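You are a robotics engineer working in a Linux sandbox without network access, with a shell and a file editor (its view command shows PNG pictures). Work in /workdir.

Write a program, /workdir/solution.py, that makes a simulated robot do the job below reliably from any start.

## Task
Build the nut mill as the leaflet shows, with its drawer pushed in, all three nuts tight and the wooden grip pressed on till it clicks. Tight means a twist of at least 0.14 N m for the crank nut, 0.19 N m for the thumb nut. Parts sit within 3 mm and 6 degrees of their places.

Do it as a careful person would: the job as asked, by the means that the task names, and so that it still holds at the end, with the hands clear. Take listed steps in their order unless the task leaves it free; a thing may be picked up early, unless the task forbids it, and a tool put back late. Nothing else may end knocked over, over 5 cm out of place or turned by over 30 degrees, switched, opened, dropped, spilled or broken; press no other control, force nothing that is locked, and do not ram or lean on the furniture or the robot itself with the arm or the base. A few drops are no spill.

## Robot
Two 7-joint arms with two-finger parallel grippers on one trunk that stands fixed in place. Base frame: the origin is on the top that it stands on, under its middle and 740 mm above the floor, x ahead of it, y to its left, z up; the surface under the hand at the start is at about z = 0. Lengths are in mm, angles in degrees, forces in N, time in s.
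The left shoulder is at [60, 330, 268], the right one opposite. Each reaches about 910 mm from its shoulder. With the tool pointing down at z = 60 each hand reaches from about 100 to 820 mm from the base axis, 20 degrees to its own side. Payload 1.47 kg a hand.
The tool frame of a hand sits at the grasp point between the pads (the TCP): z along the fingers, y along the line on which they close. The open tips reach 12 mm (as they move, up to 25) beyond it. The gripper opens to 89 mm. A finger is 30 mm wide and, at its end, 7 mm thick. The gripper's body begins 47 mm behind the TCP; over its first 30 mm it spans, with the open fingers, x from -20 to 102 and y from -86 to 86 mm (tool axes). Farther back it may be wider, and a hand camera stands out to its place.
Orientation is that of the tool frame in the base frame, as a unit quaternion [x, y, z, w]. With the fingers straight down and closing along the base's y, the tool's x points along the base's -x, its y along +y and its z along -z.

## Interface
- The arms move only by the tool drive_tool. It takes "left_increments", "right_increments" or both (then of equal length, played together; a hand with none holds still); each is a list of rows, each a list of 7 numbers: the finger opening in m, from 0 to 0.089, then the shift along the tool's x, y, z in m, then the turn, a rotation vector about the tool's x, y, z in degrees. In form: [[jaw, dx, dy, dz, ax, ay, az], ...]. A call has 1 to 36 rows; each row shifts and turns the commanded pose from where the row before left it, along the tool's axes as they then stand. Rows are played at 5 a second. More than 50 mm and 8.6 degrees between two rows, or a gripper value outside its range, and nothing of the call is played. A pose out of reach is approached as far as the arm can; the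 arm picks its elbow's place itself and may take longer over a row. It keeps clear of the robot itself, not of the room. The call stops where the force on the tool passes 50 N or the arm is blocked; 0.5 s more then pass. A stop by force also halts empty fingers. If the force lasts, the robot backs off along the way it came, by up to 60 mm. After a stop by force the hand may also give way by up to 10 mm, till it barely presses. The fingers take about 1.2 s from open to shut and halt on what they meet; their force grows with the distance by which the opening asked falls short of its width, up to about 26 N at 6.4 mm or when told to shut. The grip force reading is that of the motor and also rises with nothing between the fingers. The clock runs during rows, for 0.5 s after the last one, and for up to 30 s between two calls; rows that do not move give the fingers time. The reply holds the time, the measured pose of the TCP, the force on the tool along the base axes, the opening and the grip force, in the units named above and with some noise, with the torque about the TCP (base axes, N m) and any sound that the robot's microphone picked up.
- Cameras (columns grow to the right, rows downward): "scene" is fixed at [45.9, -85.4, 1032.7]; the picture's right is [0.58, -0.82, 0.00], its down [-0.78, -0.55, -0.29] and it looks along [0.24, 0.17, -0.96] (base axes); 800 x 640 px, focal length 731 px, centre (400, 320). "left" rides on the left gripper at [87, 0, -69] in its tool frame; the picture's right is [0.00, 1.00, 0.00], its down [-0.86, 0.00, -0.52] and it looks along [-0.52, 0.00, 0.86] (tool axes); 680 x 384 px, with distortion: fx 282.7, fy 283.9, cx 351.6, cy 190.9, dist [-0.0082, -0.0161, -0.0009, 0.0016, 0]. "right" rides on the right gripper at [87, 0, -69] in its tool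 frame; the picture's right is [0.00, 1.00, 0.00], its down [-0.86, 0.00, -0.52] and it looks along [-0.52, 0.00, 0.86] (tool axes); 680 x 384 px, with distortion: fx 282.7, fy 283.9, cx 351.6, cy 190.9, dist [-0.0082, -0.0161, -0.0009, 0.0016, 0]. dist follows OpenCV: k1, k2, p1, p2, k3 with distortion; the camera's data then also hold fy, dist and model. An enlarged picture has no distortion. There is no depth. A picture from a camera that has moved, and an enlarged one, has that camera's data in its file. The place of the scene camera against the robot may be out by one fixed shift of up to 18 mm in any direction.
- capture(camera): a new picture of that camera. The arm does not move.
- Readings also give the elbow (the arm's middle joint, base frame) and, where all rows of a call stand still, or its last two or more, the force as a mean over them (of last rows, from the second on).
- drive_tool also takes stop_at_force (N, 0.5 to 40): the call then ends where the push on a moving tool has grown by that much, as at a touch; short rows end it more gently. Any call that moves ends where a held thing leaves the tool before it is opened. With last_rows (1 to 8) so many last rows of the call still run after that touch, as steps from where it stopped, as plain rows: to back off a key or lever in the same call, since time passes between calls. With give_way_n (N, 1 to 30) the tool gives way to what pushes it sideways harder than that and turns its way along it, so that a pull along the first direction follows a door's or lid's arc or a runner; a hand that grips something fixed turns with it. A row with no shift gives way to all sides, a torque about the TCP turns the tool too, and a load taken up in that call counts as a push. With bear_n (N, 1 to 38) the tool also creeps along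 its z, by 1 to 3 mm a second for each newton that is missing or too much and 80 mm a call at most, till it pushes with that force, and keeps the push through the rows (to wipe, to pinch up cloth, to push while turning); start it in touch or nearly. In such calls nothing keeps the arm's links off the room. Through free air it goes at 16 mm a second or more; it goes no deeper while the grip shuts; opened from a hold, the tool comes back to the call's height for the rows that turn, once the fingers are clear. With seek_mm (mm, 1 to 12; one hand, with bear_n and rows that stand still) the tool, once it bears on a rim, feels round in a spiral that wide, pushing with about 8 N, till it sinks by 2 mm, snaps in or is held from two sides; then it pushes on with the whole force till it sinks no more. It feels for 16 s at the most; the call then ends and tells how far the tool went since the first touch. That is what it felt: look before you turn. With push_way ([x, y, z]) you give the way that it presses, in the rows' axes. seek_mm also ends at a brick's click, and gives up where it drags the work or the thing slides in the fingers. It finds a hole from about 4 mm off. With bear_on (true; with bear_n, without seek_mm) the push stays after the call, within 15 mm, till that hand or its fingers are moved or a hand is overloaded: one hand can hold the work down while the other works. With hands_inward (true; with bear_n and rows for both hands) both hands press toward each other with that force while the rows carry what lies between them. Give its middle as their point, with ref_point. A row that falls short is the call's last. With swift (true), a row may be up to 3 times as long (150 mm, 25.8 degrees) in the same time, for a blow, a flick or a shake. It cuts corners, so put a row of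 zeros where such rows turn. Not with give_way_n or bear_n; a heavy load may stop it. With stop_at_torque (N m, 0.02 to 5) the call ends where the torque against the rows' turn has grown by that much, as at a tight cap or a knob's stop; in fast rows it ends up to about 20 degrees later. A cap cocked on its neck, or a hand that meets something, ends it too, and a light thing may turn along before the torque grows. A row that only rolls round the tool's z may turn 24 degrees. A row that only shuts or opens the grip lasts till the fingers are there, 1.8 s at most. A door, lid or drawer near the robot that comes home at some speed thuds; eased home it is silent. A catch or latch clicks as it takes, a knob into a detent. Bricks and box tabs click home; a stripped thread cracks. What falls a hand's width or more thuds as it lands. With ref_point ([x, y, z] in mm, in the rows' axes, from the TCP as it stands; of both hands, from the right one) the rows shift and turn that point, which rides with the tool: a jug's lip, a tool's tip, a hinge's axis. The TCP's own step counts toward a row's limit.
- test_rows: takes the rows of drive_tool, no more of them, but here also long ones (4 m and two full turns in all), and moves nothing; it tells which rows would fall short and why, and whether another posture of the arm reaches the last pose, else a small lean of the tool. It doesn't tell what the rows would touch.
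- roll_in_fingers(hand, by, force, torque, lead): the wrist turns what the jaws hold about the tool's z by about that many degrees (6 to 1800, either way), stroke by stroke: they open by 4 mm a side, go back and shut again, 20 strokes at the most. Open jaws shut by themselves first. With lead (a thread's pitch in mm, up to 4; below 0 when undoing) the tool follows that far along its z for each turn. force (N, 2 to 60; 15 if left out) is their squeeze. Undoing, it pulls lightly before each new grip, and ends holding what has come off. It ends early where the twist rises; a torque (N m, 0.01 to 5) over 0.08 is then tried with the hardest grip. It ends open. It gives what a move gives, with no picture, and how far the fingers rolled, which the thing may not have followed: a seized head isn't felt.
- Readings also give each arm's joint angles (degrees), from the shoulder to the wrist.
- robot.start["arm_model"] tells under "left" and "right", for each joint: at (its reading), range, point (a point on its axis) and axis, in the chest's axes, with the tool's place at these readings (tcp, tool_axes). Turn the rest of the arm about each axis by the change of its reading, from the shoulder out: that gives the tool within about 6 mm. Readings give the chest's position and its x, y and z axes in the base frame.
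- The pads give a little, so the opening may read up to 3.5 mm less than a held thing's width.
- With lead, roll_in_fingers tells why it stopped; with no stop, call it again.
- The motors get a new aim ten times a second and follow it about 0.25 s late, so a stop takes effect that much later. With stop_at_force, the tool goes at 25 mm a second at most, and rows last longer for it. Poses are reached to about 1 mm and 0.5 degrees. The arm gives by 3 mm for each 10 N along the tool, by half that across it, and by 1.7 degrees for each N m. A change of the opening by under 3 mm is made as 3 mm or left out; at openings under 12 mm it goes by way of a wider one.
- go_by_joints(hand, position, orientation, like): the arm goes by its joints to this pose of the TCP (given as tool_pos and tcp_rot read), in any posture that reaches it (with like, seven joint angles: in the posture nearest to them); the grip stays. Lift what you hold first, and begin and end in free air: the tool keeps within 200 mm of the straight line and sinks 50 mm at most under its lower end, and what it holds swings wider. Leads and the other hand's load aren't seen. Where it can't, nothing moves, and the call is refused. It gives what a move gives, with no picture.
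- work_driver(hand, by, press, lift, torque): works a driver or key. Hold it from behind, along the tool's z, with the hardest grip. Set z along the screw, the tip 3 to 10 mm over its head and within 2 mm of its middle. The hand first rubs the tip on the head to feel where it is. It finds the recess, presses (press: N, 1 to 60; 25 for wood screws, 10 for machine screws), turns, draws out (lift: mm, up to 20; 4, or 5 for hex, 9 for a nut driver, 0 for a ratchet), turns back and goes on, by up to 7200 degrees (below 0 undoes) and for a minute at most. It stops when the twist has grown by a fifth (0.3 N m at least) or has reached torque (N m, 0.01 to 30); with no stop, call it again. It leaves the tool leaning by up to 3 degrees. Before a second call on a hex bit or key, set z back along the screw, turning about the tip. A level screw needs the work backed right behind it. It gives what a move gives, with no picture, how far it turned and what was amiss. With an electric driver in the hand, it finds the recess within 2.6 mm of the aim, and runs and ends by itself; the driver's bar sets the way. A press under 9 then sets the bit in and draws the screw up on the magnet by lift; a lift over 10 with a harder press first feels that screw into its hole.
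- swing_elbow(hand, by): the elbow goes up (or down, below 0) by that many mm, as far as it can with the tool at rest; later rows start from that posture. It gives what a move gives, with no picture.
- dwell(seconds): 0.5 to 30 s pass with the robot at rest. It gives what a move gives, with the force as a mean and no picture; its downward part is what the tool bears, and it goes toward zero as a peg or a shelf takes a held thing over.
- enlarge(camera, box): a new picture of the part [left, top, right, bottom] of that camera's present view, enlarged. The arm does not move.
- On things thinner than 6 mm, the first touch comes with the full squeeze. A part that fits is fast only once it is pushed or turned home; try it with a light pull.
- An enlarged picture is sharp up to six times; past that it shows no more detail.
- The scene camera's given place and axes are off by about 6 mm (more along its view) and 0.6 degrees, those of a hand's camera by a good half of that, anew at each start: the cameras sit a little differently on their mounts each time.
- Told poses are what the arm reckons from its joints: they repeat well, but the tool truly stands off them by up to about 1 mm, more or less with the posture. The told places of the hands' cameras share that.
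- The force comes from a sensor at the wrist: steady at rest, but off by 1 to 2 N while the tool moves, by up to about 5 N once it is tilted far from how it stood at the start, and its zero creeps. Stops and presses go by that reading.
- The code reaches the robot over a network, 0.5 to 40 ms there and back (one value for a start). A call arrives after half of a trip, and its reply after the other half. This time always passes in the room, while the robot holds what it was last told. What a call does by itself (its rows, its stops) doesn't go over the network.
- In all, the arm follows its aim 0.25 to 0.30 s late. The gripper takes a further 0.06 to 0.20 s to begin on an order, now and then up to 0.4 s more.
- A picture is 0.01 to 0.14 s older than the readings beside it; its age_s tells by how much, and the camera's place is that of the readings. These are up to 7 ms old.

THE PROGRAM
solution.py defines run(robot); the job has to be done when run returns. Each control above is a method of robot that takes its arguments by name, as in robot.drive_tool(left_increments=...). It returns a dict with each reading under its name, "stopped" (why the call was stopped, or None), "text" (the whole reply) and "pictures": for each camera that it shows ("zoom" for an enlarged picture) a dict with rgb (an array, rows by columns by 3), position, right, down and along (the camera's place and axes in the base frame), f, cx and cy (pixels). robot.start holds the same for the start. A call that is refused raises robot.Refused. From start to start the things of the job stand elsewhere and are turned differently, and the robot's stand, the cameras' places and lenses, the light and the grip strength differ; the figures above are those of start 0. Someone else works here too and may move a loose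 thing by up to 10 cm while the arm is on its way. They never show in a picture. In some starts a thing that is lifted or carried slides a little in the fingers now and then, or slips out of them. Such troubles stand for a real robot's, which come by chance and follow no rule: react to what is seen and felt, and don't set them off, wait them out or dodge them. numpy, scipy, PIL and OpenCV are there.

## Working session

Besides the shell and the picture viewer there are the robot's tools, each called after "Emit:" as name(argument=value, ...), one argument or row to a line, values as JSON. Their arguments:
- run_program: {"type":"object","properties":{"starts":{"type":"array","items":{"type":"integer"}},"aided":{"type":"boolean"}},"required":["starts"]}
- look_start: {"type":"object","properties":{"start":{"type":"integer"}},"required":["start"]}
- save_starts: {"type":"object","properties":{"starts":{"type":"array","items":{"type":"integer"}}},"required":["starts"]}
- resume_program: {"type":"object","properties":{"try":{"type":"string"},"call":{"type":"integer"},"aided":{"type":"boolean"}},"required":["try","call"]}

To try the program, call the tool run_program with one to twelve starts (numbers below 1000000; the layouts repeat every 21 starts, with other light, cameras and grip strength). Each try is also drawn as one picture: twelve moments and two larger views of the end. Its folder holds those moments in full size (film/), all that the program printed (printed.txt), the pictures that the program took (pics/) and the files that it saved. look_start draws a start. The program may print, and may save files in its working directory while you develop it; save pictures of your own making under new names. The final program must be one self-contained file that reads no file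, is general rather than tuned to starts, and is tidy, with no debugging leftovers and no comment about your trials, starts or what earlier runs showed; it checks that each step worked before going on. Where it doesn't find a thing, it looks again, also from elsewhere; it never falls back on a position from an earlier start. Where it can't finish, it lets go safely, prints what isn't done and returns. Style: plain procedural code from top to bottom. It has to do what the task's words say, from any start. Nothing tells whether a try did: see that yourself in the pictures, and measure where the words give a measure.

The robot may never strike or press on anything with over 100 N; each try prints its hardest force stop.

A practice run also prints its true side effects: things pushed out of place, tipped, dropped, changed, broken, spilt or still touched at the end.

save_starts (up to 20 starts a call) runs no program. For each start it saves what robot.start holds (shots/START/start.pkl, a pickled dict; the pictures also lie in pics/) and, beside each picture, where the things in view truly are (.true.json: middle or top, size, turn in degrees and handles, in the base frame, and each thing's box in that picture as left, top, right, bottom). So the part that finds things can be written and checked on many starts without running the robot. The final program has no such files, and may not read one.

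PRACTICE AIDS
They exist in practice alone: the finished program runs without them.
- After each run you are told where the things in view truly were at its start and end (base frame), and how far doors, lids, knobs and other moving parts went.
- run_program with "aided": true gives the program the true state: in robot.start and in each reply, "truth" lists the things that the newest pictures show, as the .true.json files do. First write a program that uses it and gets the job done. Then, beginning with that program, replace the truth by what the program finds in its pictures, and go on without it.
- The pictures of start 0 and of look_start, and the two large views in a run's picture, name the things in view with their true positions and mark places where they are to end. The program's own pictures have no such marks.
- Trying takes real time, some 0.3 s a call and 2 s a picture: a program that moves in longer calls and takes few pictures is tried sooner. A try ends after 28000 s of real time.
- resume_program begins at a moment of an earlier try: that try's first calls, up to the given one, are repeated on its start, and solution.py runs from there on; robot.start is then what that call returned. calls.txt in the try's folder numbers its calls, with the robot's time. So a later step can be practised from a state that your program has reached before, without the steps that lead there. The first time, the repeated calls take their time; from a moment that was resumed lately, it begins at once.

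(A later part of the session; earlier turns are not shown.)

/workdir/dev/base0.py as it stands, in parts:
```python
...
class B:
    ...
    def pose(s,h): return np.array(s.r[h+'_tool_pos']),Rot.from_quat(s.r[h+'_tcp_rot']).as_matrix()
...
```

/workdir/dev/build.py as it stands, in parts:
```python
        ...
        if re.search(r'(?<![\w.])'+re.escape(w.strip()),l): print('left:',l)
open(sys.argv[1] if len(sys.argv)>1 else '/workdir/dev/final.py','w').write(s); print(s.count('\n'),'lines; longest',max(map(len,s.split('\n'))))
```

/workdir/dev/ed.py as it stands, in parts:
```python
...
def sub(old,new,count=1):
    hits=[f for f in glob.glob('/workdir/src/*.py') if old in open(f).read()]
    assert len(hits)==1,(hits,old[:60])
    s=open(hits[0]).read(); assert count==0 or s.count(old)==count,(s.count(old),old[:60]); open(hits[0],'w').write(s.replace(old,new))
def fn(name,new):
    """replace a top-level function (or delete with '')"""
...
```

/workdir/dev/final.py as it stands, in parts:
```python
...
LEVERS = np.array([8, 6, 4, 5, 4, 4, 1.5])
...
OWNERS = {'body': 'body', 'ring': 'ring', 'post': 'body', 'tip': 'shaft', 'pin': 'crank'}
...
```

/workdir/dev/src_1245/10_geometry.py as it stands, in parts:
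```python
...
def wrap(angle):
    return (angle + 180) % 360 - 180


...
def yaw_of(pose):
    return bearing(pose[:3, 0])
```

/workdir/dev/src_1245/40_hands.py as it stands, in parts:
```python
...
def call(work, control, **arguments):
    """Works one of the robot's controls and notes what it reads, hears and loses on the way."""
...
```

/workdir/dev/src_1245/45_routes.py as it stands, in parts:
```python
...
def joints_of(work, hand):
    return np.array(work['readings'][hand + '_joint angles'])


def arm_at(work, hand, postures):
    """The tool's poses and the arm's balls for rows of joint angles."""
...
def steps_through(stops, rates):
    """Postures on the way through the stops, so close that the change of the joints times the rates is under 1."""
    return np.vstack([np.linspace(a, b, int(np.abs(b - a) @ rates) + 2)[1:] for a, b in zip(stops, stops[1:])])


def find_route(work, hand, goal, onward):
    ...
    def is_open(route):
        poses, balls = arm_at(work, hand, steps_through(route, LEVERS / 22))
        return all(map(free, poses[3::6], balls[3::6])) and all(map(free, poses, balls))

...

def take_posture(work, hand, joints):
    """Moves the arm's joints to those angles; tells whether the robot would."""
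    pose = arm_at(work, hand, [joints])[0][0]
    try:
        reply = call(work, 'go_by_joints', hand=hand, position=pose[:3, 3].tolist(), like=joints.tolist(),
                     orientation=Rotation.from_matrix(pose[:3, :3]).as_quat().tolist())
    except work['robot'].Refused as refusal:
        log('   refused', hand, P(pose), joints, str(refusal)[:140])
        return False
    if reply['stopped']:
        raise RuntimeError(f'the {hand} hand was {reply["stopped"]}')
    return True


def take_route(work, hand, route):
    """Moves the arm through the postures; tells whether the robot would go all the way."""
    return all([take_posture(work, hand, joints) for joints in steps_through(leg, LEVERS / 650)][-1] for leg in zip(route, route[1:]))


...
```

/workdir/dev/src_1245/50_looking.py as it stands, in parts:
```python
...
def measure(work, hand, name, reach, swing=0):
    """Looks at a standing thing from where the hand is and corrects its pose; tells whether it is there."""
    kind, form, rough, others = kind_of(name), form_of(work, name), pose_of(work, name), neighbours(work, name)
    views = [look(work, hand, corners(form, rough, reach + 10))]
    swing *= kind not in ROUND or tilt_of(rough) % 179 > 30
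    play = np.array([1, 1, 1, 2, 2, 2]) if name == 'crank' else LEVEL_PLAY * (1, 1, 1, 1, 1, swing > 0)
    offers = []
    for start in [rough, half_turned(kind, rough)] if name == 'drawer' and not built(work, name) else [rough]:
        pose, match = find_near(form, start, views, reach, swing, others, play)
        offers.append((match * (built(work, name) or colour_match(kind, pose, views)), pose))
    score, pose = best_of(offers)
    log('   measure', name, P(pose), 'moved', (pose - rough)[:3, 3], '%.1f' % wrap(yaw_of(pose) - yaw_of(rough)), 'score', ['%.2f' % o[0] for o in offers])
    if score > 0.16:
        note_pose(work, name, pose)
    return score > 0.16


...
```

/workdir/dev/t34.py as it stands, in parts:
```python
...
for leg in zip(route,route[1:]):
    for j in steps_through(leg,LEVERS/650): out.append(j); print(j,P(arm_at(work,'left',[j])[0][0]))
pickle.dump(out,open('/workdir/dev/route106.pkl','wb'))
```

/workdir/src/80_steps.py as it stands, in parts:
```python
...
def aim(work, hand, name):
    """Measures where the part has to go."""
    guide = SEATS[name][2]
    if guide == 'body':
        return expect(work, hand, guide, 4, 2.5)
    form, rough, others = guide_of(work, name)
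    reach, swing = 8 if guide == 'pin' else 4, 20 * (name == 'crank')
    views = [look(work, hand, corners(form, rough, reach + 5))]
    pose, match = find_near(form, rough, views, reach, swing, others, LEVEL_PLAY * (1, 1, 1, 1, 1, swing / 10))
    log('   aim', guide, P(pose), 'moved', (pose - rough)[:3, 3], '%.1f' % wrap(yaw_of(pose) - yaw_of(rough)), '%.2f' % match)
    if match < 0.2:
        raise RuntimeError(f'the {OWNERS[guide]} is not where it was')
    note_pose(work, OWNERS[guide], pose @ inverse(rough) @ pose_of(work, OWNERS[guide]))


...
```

```bash
cd /workdir; grep -c refused runs/04[45]_start*/log.txt | tr '\n' ' '; grep -h refused runs/04[345]_start*/log.txt | cut -c1-170 | head -50
```

```text
runs/044_start100/log.txt:0 runs/044_start101/log.txt:2 runs/044_start84/log.txt:39 runs/044_start86/log.txt:4 runs/044_start87/log.txt:1 runs/044_start93/log.txt:0 runs/044_start94/log.txt:53 runs/044_start95/log.txt:0 runs/044_start98/log.txt:2 runs/044_start99/log.txt:3 runs/045_start106/log.txt:2 runs/045_start109/log.txt:3 runs/045_start110/log.txt:3 runs/045_start111/log.txt:2 runs/045_start112/log.txt:0 runs/045_start113/log.txt:1 runs/045_start117/log.txt:0 runs/045_start118/log.txt:5 runs/045_start123/log.txt:6 runs/045_start124/log.txt:5    refused left [374.2  91.2 330. ] y-154.7 t86.4 [ 95.3  22.2 -21.9 134.3  96.7 -88.2 -26. ] it found no way there; nothing moved
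   refused left [  77.1 -154.6  205. ] y-170.7 t179.6 [ 12.   31.9  87.7 113.6 -34.   69.1 -57.7] it found no way there; nothing moved
   refused left [  78.8 -159.1  210.5] y-170.8 t179.6 [ 13.1  32.3  87.2 112.  -34.2  70.3 -58. ] it found no way there; nothing moved
   refused left [  78.8 -159.1  210.5] y-170.8 t179.6 [ 13.1  32.3  87.2 112.  -34.2  70.3 -58. ] it found no way there; nothing moved
   refused left [  79.3 -159.   227.8] y-170.7 t179.5 [ 12.2  32.7  89.5 110.  -34.   73.2 -57.9] it found no way there; nothing moved
   refused left [  79.2 -159.1  229.7] y-170.7 t179.5 [ 12.1  32.7  89.7 109.8 -33.9  73.5 -57.9] it found no way there; nothing moved
   refused left [  79.2 -159.1  229.7] y-170.7 t179.5 [ 12.1  32.7  89.7 109.8 -33.9  73.5 -57.9] it found no way there; nothing moved
   refused left [  79.2 -159.1  229.7] y-170.7 t179.5 [ 12.1  32.7  89.7 109.8 -33.9  73.5 -57.9] it found no way there; nothing moved
   refused left [  79.2 -159.1  229.7] y-170.7 t179.5 [ 12.1  32.7  89.7 109.8 -33.9  73.5 -57.9] it found no way there; nothing moved
   refused left [  79.2 -159.1  229.7] y-170.7 t179.5 [ 12.1  32.7  89.7 109.8 -33.9  73.5 -57.9] it found no way there; nothing moved
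   refused left [  79.2 -159.1  229.7] y-170.7 t179.5 [ 12.1  32.7  89.7 109.8 -33.9  73.5 -57.9] it found no way there; nothing moved
   refused left [  79.2 -159.1  229.7] y-170.7 t179.5 [ 12.1  32.7  89.7 109.8 -33.9  73.5 -57.9] it found no way there; nothing moved
   refused left [  79.2 -159.1  229.7] y-170.7 t179.5 [ 12.1  32.7  89.7 109.8 -33.9  73.5 -57.9] it found no way there; nothing moved
   refused left [  79.2 -159.1  229.7] y-170.7 t179.5 [ 12.1  32.7  89.7 109.8 -33.9  73.5 -57.9] it found no way there; nothing moved
   refused left [  79.2 -159.1  229.7] y-170.7 t179.5 [ 12.1  32.7  89.7 109.8 -33.9  73.5 -57.9] it found no way there; nothing moved
   refused left [  79.2 -159.1  229.7] y-170.7 t179.5 [ 12.1  32.7  89.7 109.8 -33.9  73.5 -57.9] it found no way there; nothing moved
   refused left [  79.2 -159.1  229.7] y-170.7 t179.5 [ 12.1  32.7  89.7 109.8 -33.9  73.5 -57.9] it found no way there; nothing moved
   refused left [  79.2 -159.1  229.7] y-170.7 t179.5 [ 12.1  32.7  89.7 109.8 -33.9  73.5 -57.9] it found no way there; nothing moved
   refused left [  79.2 -159.1  229.7] y-170.7 t179.5 [ 12.1  32.7  89.7 109.8 -33.9  73.5 -57.9] it found no way there; nothing moved
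   refused left [  79.2 -159.1  229.7] y-170.7 t179.5 [ 12.1  32.7  89.7 109.8 -33.9  73.5 -57.9] it found no way there; nothing moved
   refused left [  79.2 -159.1  229.7] y-170.7 t179.5 [ 12.1  32.7  89.7 109.8 -33.9  73.5 -57.9] it found no way there; nothing moved
   refused left [256.4 289.5  64.2] y45.0 t180.0 [-25.6 -56.5  55.3 177.6  54.1  57.9  21.7] it found no way there; nothing moved
   refused left [256.4 289.5  64.2] y60.0 t180.0 [-25.6 -56.5  55.3 177.6  54.1  57.9  36.7] it found no way there; nothing moved
   refused left [256.4 289.5  64.2] y60.0 t180.0 [-25.6 -56.5  55.3 177.6  54.1  57.9  36.7] it found no way there; nothing moved
   refused left [256.4 289.5  64.2] y75.0 t180.0 [-25.6 -56.5  55.3 177.6  54.1  57.9  51.7] it found no way there; nothing moved
   refused left [327.8 424.8 324. ] y-19.0 t98.4 [ -54.5  -69.2  -18.2  177.3   68.9   71.9 -106.6] it found no way there; nothing moved
   refused left [169.8 619.7  75.1] y44.4 t105.1 [-125.2   58.1    5.2  169.1  -67.4  -85.6  -46.9] it found no way there; nothing moved
   refused left [156.6 653.1 290. ] y44.6 t104.3 [-59.6 -71.6 -37.1 177.6  56.9  20.1 -98. ] it found no way there; nothing moved
   refused left [169.8 619.7  75.1] y44.4 t105.1 [-125.2   58.1    5.2  169.1  -67.4  -85.6  -46.9] it found no way there; nothing moved
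   refused left [-140.   802.8  175.3] y37.4 t154.5 [-121.1   -0.5    8.9  136.1  -19.8   21.   -57.9] it found no way there; nothing moved
   refused left [ -9.3 718.4 157.4] y13.5 t157.3 [-109.4    5.9    3.1  120.8   11.3   73.5 -100.1] it found no way there; nothing moved
   refused left [169.7 650.2 330. ] y-45.6 t105.1 [ -97.7   12.3   -2.7  105.4   42.5  126.  -142.4] it found no way there; nothing moved
   refused left [258.1 527.9 120.1] y74.5 t110.7 [ 26.5  32.1  -4.3 169.8  95.5 -63.1  20.2] it found no way there; nothing moved
   refused left [229.4 539.3 116.9] y80.6 t105.1 [ 51.8  47.6 -15.5 174.1  98.9 -49.4  38.5] it found no way there; nothing moved
   refused left [493.3 552.3 334.1] y-4.9 t101.9 [-118.6   10.1   63.1  139.6  -76.9  -56.5   32.6] it found no way there; nothing moved
   refused left [470.9 621.2 294.7] y30.3 t144.9 [-41.  -16.6   5.1 137.5  11.2  24.5 -14.1] it found no way there; nothing moved
   refused left [172.4 773.8 149.3] y40.7 t155.3 [-82.1  -7.2   6.2 148.9 -13.9  14.4 -19.6] it found no way there; nothing moved
   refused left [187.4 685.2 203.3] y20.4 t165.9 [-71.7 -25.3  -1.2 149.5   8.1  43.4 -57.1] it found no way there; nothing moved
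   refused left [262.6 544.2 284.2] y-17.7 t145.3 [-61.3 -43.4  -8.6 150.1  30.2  72.5 -94.6] it found no way there; nothing moved
   refused left [326.5  75.5 213.2] y-48.1 t120.5 [117.1 -54.2 -52.6 177.4  54.8 -55.3 -67.2] it found no way there; nothing moved
   refused left [384.2 385.1  56.8] y24.6 t120.3 [ 28.7  46.3 -11.3 174.9  32.7 -87.   32.7] it found no way there; nothing moved
   refused left [413.4 410.2 216.4] y15.2 t113.1 [-20.6  -6.4  49.7 172.5  70.7 -57.9 -18.9] it found no way there; nothing moved
   refused left [270.4 347.   67.4] y30.0 t180.0 [-32.  -44.6  40.  177.3  38.4  46.7   0.4] it found no way there; nothing moved
   refused left [406.3 440.1  58.5] y29.9 t167.1 [-23.4  -5.2   5.3 161.2 -10.5  11.5  21.9] it found no way there; nothing moved
   refused left [318.1 299.1 200. ] y25.2 t149.9 [ -8.7 -79.1  37.7 176.1  25.6  54.1  23.4] it found no way there; nothing moved
   refused right [281.4 -61.  300.3] y-12.0 t90.0 [ -7.4   3.1  15.7 171.4 -69.9 -87.3  95. ] it found no way there; nothing moved
   refused left [345.6 651.4 254.5] y55.0 t144.9 [-64.4 -30.5  18.4 154.5  10.9  20.1   0.5] it found no way there; nothing moved
   refused left [396.9 674.7 211.4] y57.6 t139.7 [-60.1 -12.6  21.  149.4  48.1   3.1 -31.3] it found no way there; nothing moved
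   refused left [362.2 670.8 254.5] y55.0 t144.8 [-78.7 -27.1  33.  149.5  24.4  19.9  -9.6] it found no way there; nothing moved
   refused left [404.  676.7 231.1] y57.9 t138.8 [-60.5 -14.3  20.4 147.6  47.9   6.6 -31.3] it found no way there; nothing moved
```

```bash
cd /workdir; grep -B2 -A2 refused runs/045_start*/log.txt | cut -c10-190 | head -130
```

```text
start106/log.txt-#339 gripped hopper t384 [375.6 208.5  57.8] h5 F [0.0, 0.2, 5.3] op 84.8 cpu114
start106/log.txt-   held hopper [ 0.1 -0.3  0.1] 0.51
start106/log.txt:   refused left [557.6 154.4 219.8] y22.6 t134.2 [-36.8  -6.   66.  142.7  51.1  -7.5  -8.7] it found no way there; nothing moved
start106/log.txt:   refused left [532.6 192.4 285.5] y0.8 t145.1 [-39.  -30.5  55.2 137.9  28.5  28.7  -0.9] it found no way there; nothing moved
start106/log.txt-   peek [ 23.   -0.1 -32.3]
start106/log.txt-   aim ring [400.6  68.4  63.9] y-74.7 t0.0 moved [ 0.4 -0.6  0. ] 0.0 0.67

start109/log.txt-CHECKPOINT step10 call 662
start109/log.txt-STEP collar 662 MB 273
start109/log.txt:   refused left [258.1 287.8  64.2] y45.0 t180.0 [-25.6 -55.7  55.3 177.3  53.9  57.3  22. ] it found no way there; nothing moved
start109/log.txt:   refused left [258.1 287.8  64.2] y60.0 t180.0 [-25.6 -55.7  55.3 177.3  53.9  57.3  37. ] it found no way there; nothing moved
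start109/log.txt:   refused left [258.1 287.8  64.2] y75.0 t180.0 [-25.6 -55.8  55.3 177.3  53.9  57.3  52. ] it found no way there; nothing moved
start109/log.txt-   measure collar [258.1 287.7   0. ] y-0.0 t0.0 moved [ 0.  -0.1 -0. ] 0.0 score ['0.64']
start109/log.txt-#675 gripped collar t1144 [258.2 287.9  27.9] h-105 F [0.4, -0.3, -0.2] op 27.2 cpu107

start110/log.txt-STEP crank nut 677 MB 280
start110/log.txt-   crank [415.1 490.8 157. ] y-77.7 t6.0 0.61
start110/log.txt:   refused left [253.9 270.7  67.7] y15.0 t180.0 [-14.9 -51.6  47.4 177.9  46.2  53.    2. ] it found no way there; nothing moved
start110/log.txt:   refused left [253.9 270.7  67.7] y30.0 t180.0 [-14.9 -51.6  47.4 177.9  46.2  53.   17. ] it found no way there; nothing moved
start110/log.txt-   measure crank nut [253.9 269.9   0. ] y-0.0 t0.0 moved [ 0.  -0.8 -0. ] 0.0 score ['0.66']
start110/log.txt-#689 gripped crank nut t1126 [254.2 269.6  29.1] h-60 F [0.0, 0.1, 0.0] op 21.6 cpu113

start110/log.txt-#851 gripped grip t1494 [231.7 516.   28.3] h-119 F [0.5, 0.1, 0.6] op 25.5 cpu133
start110/log.txt-   held grip [0.  0.1 0. ] 0.60
start110/log.txt:   refused left [417.4 403.5 314.6] y44.5 t96.3 [ 58.7  -3.6 -26.6 162.3  79.  -80.8 -21. ] it found no way there; nothing moved
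start110/log.txt-   peek [ 5.8 -0.5 -0.8]
start110/log.txt-   aim pin [416.2 489.  158. ] y-81.1 t0.0 moved [-0.6 -0.2 -0. ] 0.0 0.67

start111/log.txt-#295 gripped hopper t333 [470.1 621.4  58.3] h30 F [-0.2, 0.2, -0.3] op 84.7 cpu75
start111/log.txt-   held hopper [ 0.2 -0.2  0.2] 0.62
start111/log.txt:   refused left [470.9 620.2 255. ] y30.1 t144.4 [-43.8 -13.6   8.9 141.7  17.   17.  -19.2] it found no way there; nothing moved
start111/log.txt-   peek [ 3.3  0.2 -5.2]
start111/log.txt-   aim ring [402.5 347.8  63.9] y72.6 t0.0 moved [ 0.5 -0.1  0. ] 0.0 0.79

start111/log.txt-#879 gripped grip t1545 [185.   48.   29.8] h78 F [0.0, 0.3, 0.3] op 25.5 cpu120
start111/log.txt-   held grip [ 0.2 -0.1  0.1] 0.55
start111/log.txt:   refused left [386.5 264.3 281.1] y14.4 t97.9 [105.9  -6.5 -47.1 174.2  74.6 -83.9 -11.2] it found no way there; nothing moved
start111/log.txt-   test_rows: left hand would fall short: row 1, 2 (row 1: the arm would meet the robot's body; short by 19.0 mm and 0.0 degrees; another posture of the arm reaches
start111/log.txt-   peek [39.8  0.4 -5.3]

start113/log.txt-#320 gripped hopper t358 [568.  407.4  57.7] h15 F [-0.6, 0.3, 0.0] op 84.8 cpu106
start113/log.txt-   held hopper [ 0.1 -0.1  0. ] 0.63
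start113/log.txt:   refused left [567.2 407.  254.4] y14.9 t145.1 [  0.1 -11.5  -8.8 139.3 -16.7  17.9  20.2] it found no way there; nothing moved
start113/log.txt-   peek [ 3.6 -0.5 -5.2]
start113/log.txt-   aim ring [346.5  57.8  63.9] y-95.1 t0.0 moved [-0.2  0.2 -0. ] 0.0 0.69

start118/log.txt-   peek [40.   0.1 -5.6]
start118/log.txt-   aim pin [472.  308.7 158. ] y-146.4 t0.0 moved [1.3 0.3 0. ] -0.0 0.76
start118/log.txt:   refused left [393.9 257.3 228.8] y34.6 t97.9 [-14.4 -58.6  69.2 169.9 -54.7  34.4 128.3] it found no way there; nothing moved
start118/log.txt-   peek [39.7 -0.1 -5.4]
start118/log.txt-   aim pin [471.7 308.8 158. ] y-146.4 t0.0 moved [-0.2  0.1  0. ] -0.0 0.73
start118/log.txt:   refused left [375.9 105.4 288.1] y26.8 t115.7 [  5.8 -54.   30.2 175.4 -28.5 -10.9  76. ] it found no way there; nothing moved
start118/log.txt:   refused left [393.4  70.  306.4] y39.7 t107.9 [ 17.2 -30.6  25.8 173.8   6.1 -36.6  52.3] it found no way there; nothing moved
start118/log.txt:   refused left [430.  147.9 263.8] y58.5 t104.6 [ 28.7  -7.2  21.3 172.1  40.6 -62.4  28.5] it found no way there; nothing moved
start118/log.txt:   refused left [392.1 261.1 228.8] y19.6 t97.9 [ 40.1  16.3  16.9 170.4  75.1 -88.1   4.8] it found no way there; nothing moved
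start118/log.txt-   peek [39.1  0.3 -5.8]
start118/log.txt-   aim pin [471.8 308.6 158. ] y-146.4 t0.0 moved [ 0.1 -0.1 -0. ] 0.0 0.73

start123/log.txt-#402 gripped hopper t492 [426.1 573.   58.1] h30 F [0.1, -0.9, 0.5] op 83.6 cpu140
start123/log.txt-   held hopper [0.3 0.1 0.2] 0.50
start123/log.txt:   refused left [426.2 573.3 254.6] y30.3 t144.7 [-26.6 -27.3  -7.9 153.4  -2.3  18.5  -2.7] it found no way there; nothing moved
start123/log.txt:   refused left [449.3 620.  197. ] y28.2 t142.5 [-36.2  -9.8  -4.3 149.9 -29.2   2.8  18.9] it found no way there; nothing moved
start123/log.txt:   refused left [448.3 592.5 254.6] y30.3 t144.6 [-18.1 -21.5 -17.3 148.3  -9.2  17.2   1.9] it found no way there; nothing moved
start123/log.txt:   refused left [451.  626.6 214.1] y28.1 t142.1 [-36.5 -11.3  -3.7 148.1 -29.    6.1  18.9] it found no way there; nothing moved
start123/log.txt:   refused left [448.3 592.5 288.6] y30.3 t144.6 [-18.5 -24.4 -16.1 144.7  -8.8  23.8   1.9] it found no way there; nothing moved
start123/log.txt-   peek [ 22.8   0.7 -32.8]
start123/log.txt-   aim ring [239.2  54.5  63.9] y-55.1 t0.0 moved [-0.5  0.4  0. ] 0.0 0.67

start123/log.txt-#493 gripped hopper t612 [301.4 434.3  57.9] h-20 F [1.1, -0.5, 1.2] op 84.8 cpu154
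start123/log.txt-   held hopper [0.1 0.2 0.1] 0.66
start123/log.txt:   refused left [353.5 435.6 104.9] y11.6 t145.0 [-105.2  -32.1   56.8  174.5  -77.3  -46.1   53.2] it found no way there; nothing moved
start123/log.txt-   peek [ 3.  -0.2 -4.5]
start123/log.txt-   aim ring [239.9  54.6  63.9] y-55.1 t0.0 moved [0.7 0.  0. ] 0.0 0.56

start124/log.txt-   no route left [ 255.5 -203.    81.1] y-17.5 t135.0
start124/log.txt-   no route left [320. 560. 300.] y40.0 t180.0
start124/log.txt:   refused right [ 266.9 -110.5  134.1] y26.9 t135.0 [153.5 -32.5 -65.8 177.   77.7 -67.6 -30.8] it found no way there; nothing moved
start124/log.txt-   no route left [320. 560. 300.] y40.0 t180.0
start124/log.txt-   measure grip [ 233.6 -195.2    9.5] y-19.0 t82.0 moved [ 0.1  0.8 -0. ] -1.6 score ['0.65']

start124/log.txt-   held grip [-0.1 -0.  -0.1] 0.49
start124/log.txt-   slid? grip [-1.6  0.2 -1.1] [ 0.4 -6.5 -0.3] ['0.34', '0.52', '0.52', '0.54', '0.54'] 
start124/log.txt:   refused right [ 313.6 -119.    81.4] y99.5 t120.3 [ 14.1  38.5  55.7 122.2 -53.7 103.9  -1. ] it found no way there; nothing moved
start124/log.txt:   refused right [328.2 -97.7  93.2] y-76.5 t122.4 [ 28.6  26.9  40.1 123.3 -50.2  93.1 169.5] it found no way there; nothing moved
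start124/log.txt-   slid? grip [ 0.9  0.  -0.1] [ 1.6 11.8 -1.3] ['0.55', '0.88', '0.88', '0.74', '0.74'] 
start124/log.txt:   refused right [ 351.8 -107.6  152.7] y21.5 t127.9 [-42.  -44.2  67.6 177.9 -43.5 -52.5  64.7] it found no way there; nothing moved
start124/log.txt-   slid? grip [-1.7 -0.  -5. ] [ 0.6 -2.9 -0.4] ['0.09', '1.06', '1.06', '0.96', '0.96'] 
start124/log.txt:   refused right [ 305.6 -126.4  250. ] y-10.3 t125.1 [ 22.8 -72.3  48.6 174.9   3.8  31.3  61.3] it found no way there; nothing moved
start124/log.txt-   slid? grip [ 0.1 -0.1 -0.2] [ 0.2  0.1 -0.1] ['1.33', '1.39', '1.39', '1.06', '1.06'] 
start124/log.txt-#855 set down grip short -0.2 [ 305.  -105.1   10.9] y-44.9 t85.0 t1583 [ 303.7 -125.5   29.5] h-100 F [-0.2, 0.6, 0.8] op 25.7 cpu135
```

```bash
cd /workdir; grep -n -A22 "^def colour_match\|^def best_of" src/55_finding.py | cut -c1-190; cat > /tmp/e.py <<'E'
import sys; sys.path.insert(0,'/workdir/dev')
from ed import *
fn('steps_through','''def stops_on(work, hand, leg):
    """Postures along a leg, so close that the robot keeps to it; in one move it won't lower its wrist far under the tool."""
    postures = np.linspace(*leg, 61)
    tools, balls = arm_at(work, hand, postures)
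    hang = (tools[:, 2, 3] - balls[:, -1, 2]).clip(-25)
    way = np.cumsum(np.maximum(np.abs(np.diff(postures, axis=0)) @ LEVERS / 650, np.diff(hang) / 35))
    return postures[np.searchsorted(way, np.linspace(0, way[-1], int(way[-1]) + 2)[1:]) + 1]
''')
sub("""        poses, balls = arm_at(work, hand, steps_through(route, LEVERS / 22))
""","""        steps = [np.linspace(a, b, int(np.abs(b - a) @ LEVERS / 22) + 2)[1:] for a, b in zip(route, route[1:])]
        poses, balls = arm_at(work, hand, np.vstack(steps))
""")
fn('take_posture','''def take_posture(work, hand, joints):
    """Moves the arm's joints to those angles; tells whether the robot did just that."""
    (pose,), balls = arm_at(work, hand, [joints])
    DBG = joints_of(work, hand)
    try:
        reply = call(work, 'go_by_joints', hand=hand, position=pose[:3, 3].tolist(), like=joints.tolist(),
                     orientation=Rotation.from_matrix(pose[:3, :3]).as_quat().tolist())
    except work['robot'].Refused as refusal:
        log('   refused', hand, P(pose), DBG, joints, str(refusal)[:40])
        return False
    if reply['stopped']:
        raise RuntimeError(f'the {hand} hand was {reply["stopped"]}')
    astray = np.abs(arm_at(work, hand, [joints_of(work, hand)])[1] - balls).max()
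    if astray > 12: log('   astray %.0f' % astray, hand, P(pose), DBG, joints, joints_of(work, hand))
    return astray < 60
''')
fn('take_route','''def take_route(work, hand, route):
    """Moves the arm through the postures; tells whether the robot would go all the way."""
    return all(take_posture(work, hand, joints) for leg in zip(route, route[1:]) for joints in stops_on(work, hand, leg))
''')
sub("""    if match < 0.2:
        raise RuntimeError(f'the {OWNERS[guide]} is not where it was')""","""    if match < 0.3:
        raise RuntimeError(f'the {OWNERS[guide]} is not where it was')""")
sub("log('   measure', name, P(pose), 'moved', (pose - rough)[:3, 3], '%.1f' % wrap(yaw_of(pose) - yaw_of(rough)), 'score', ['%.2f' % o[0] for o in offers])",
    "log('   measure', name, P(pose), pose is not None and 'moved %s %.1f' % ((pose - rough)[:3, 3], wrap(yaw_of(pose) - yaw_of(rough))), 'score', ['%.2f' % o[0] for o in offers])")
E
python /tmp/e.py; cat dev/build.py
```

```text
105:def colour_match(kind, pose, views):
106-    """How well the colours suit a part at that pose, from 0 to 1."""
107-    share = colour_share(SHAPES[kind], pose, COLOURS_OF[kind], views)
108-    knob = shape(SHAPES['drawer']['solids'][-1:])
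109-    knob_seen = colour_share(knob, pose, BRASS, views) - colour_share(knob, pose, TABLE, views) if kind == 'drawer' else 1
110-    return min(1, (4 if kind == 'collar' else 2) * share) * np.clip(0.7 + 0.8 * knob_seen, 0.2, 1)
111-
112-
113-def exposure(form, pose, views, others):
114-    """How far the other things leave the shape in sight, from 0 to 1; a few edges alone may fit by chance."""
115-    shown, whole = (sum(len(visible_edges(form, pose, view, some)[0]) for view in views) for some in (others, ()))
116-    return min(1, 1.6 * shown / (whole + 1))
117-
118-
119-def rated(kind, form, pose, views, others, span=2, free=False):
120-    """The pose drawn onto the views, after its score; if free, it may also tilt and rise."""
121-    play = np.array([3, 3, 3, 5, 5, 5]) if free or kind == 'crank' else 3 * LEVEL_PLAY
122-    pose, match = fit(form, pose, views, play, (1.5 * span, span, 2, 1.2, 0.8), others)
123-    return match * colour_match(kind, pose, views) * (exposure(form, pose, views, others) if free else 1), pose
124-
125-
126-def placings(form, axes, place, ground):
127-    """Poses all round the vertical, each with the shifts that it is to be tried at, and how far apart those are."""
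--
168:def best_of(offers):
169-    return best_first([(0, None), *offers])[0]
170-
171-
172-def offers_for(work, kind, form, views, images):
173-    """Poses in which such a thing may stand on the table, after their scores."""
174-    height = {'body': 55, 'board': 8, 'crank': 12, 'grip': 14, 'spacer': 30}.get(kind, 0.8 * form['high'][2])
175-    places = likely_places(kind, cells_to_search(work, height), views, images, 10, compact=True)
176-    return [best_of(try_at(work, kind, form, place * (1, 1, 0), views, stances(kind, False))) for place in places]
177-
178-
179-def offers_for_fallen(work, kind, views, images):
180-    """Poses in which such a part may lie after their scores: where something new is seen, anywhere on the table, and on other things."""
181-    ground, cells = relief(work), cells_to_search(work, 8)
182-    heights = pick_out(ground, ground['rgb'], cells, 0)
183-    then, now = (gap_map(work, work[key])[cell_of(work, cells)] for key in ('first clutter', 'clutter'))
184-    raised = [unexplained(work, view, but=grounds_for(kind)) for view in views]
185-    places = []
186-    for where, z, pictures in ((now < then - 10, 0, images), (now > -1, 0, images), (heights > 0, heights, raised)):
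187-        fresh = likely_places(kind, cells + np.where(where, z, 1e4)[..., None] * UP, views, pictures, 6)
188-        places += [place for place in fresh if all(np.linalg.norm(place - other) > 12 for other in places)]
189-    return [best_of(try_at(work, kind, SHAPES[kind], place - 8 * UP, views, stances(kind, True), ground)) for place in places]
190-
"""build.py [out] : src -> one clean file"""
import glob,re,sys,ast
parts=[]
for f in sorted(glob.glob('/workdir/src/[0-9]*.py')):
    lines=[l for l in open(f).read().strip('\n').split('\n') if not re.match(r"\s*(log\(|show\(|checkpoint\(|if .*: log\(|work\['height'\] =)",l)]
    parts.append('\n'.join(lines).replace(' as refusal:',':'))
s='\n\n\n'.join(parts)+'\n'
t=ast.parse(s)
for fn in ast.walk(t):
    if isinstance(fn,ast.FunctionDef):
        st={n.id for n in ast.walk(fn) if isinstance(n,ast.Name) and isinstance(n.ctx,ast.Store)}|{a.arg for a in fn.args.args}
        ld={n.id for n in ast.walk(fn) if isinstance(n,ast.Name) and isinstance(n.ctx,ast.Load)}
        if st-ld-{'_'}: print('unused in',fn.name,st-ld-{'_'})
for w in ('log(','show(','checkpoint','truth','traceback',"'calls'",' P('): 
    for l in s.split('\n'):
        if re.search(r'(?<![\w.])'+re.escape(w.strip()),l): print('left:',l)
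open(sys.argv[1] if len(sys.argv)>1 else '/workdir/dev/final.py','w').write(s); print(s.count('\n'),'lines; longest',max(map(len,s.split('\n'))))
```

```bash
cd /workdir && ls src dev | head -120 && wc src/*
```

```text
dev:
__pycache__
aid10.py
ba.py
base0.py
build.py
cal10.npy
dims.py
drops.py
dry
dry.py
ed.py
exp.py
final.py
hm.py
inject.py
kin.py
l.sh
l0.png
l1.png
lg.sh
lint.py
m.png
m0.png
m1.png
m2.py
m5.png
meas.py
mk.py
mkstate.py
mont.py
o0.txt
o1.txt
o2.txt
ov.py
ov0.png
ov1.png
ov2.png
ov3.png
ov4.png
rig.py
route106.pkl
slid_cases.pkl
src_0800
src_0820
src_0935
src_1115
src_1245
src_drops
sv.py
t10.py
t11.py
t12.py
t13.py
t14.py
t15.py
t16.py
t17.py
t18.py
t19.py
t2.py
t20.py
t21.py
t22.py
t23.py
t24.py
t25.py
t26.py
t27.py
t28.py
t29.py
t3.py
t30.py
t31.py
t32.py
t33.py
t34.py
t4.py
t5.py
t6.py
t7.py
t8.py
t9.py
vw.py
x1.py

src:
00_head.py
10_geometry.py
20_shapes.py
25_parts.py
30_fitting.py
35_colours.py
40_hands.py
43_things.py
45_routes.py
50_looking.py
55_finding.py
58_survey.py
60_handling.py
70_siting.py
80_steps.py
    11     27    215 src/00_head.py
    67    162   1604 src/10_geometry.py
   142    807   6518 src/20_shapes.py
   134    887   6476 src/25_parts.py
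   145   1020   7634 src/30_fitting.py
    57    346   2908 src/35_colours.py
   111    617   4794 src/40_hands.py
    61    267   2421 src/43_things.py
   354   2386  17912 src/45_routes.py
   169   1151   9333 src/50_looking.py
   344   2549  19015 src/55_finding.py
   182   1143   9595 src/58_survey.py
   320   2382  17588 src/60_handling.py
   185   1270   9828 src/70_siting.py
   513   3065  24082 src/80_steps.py
  2795  18079 139923 total
```

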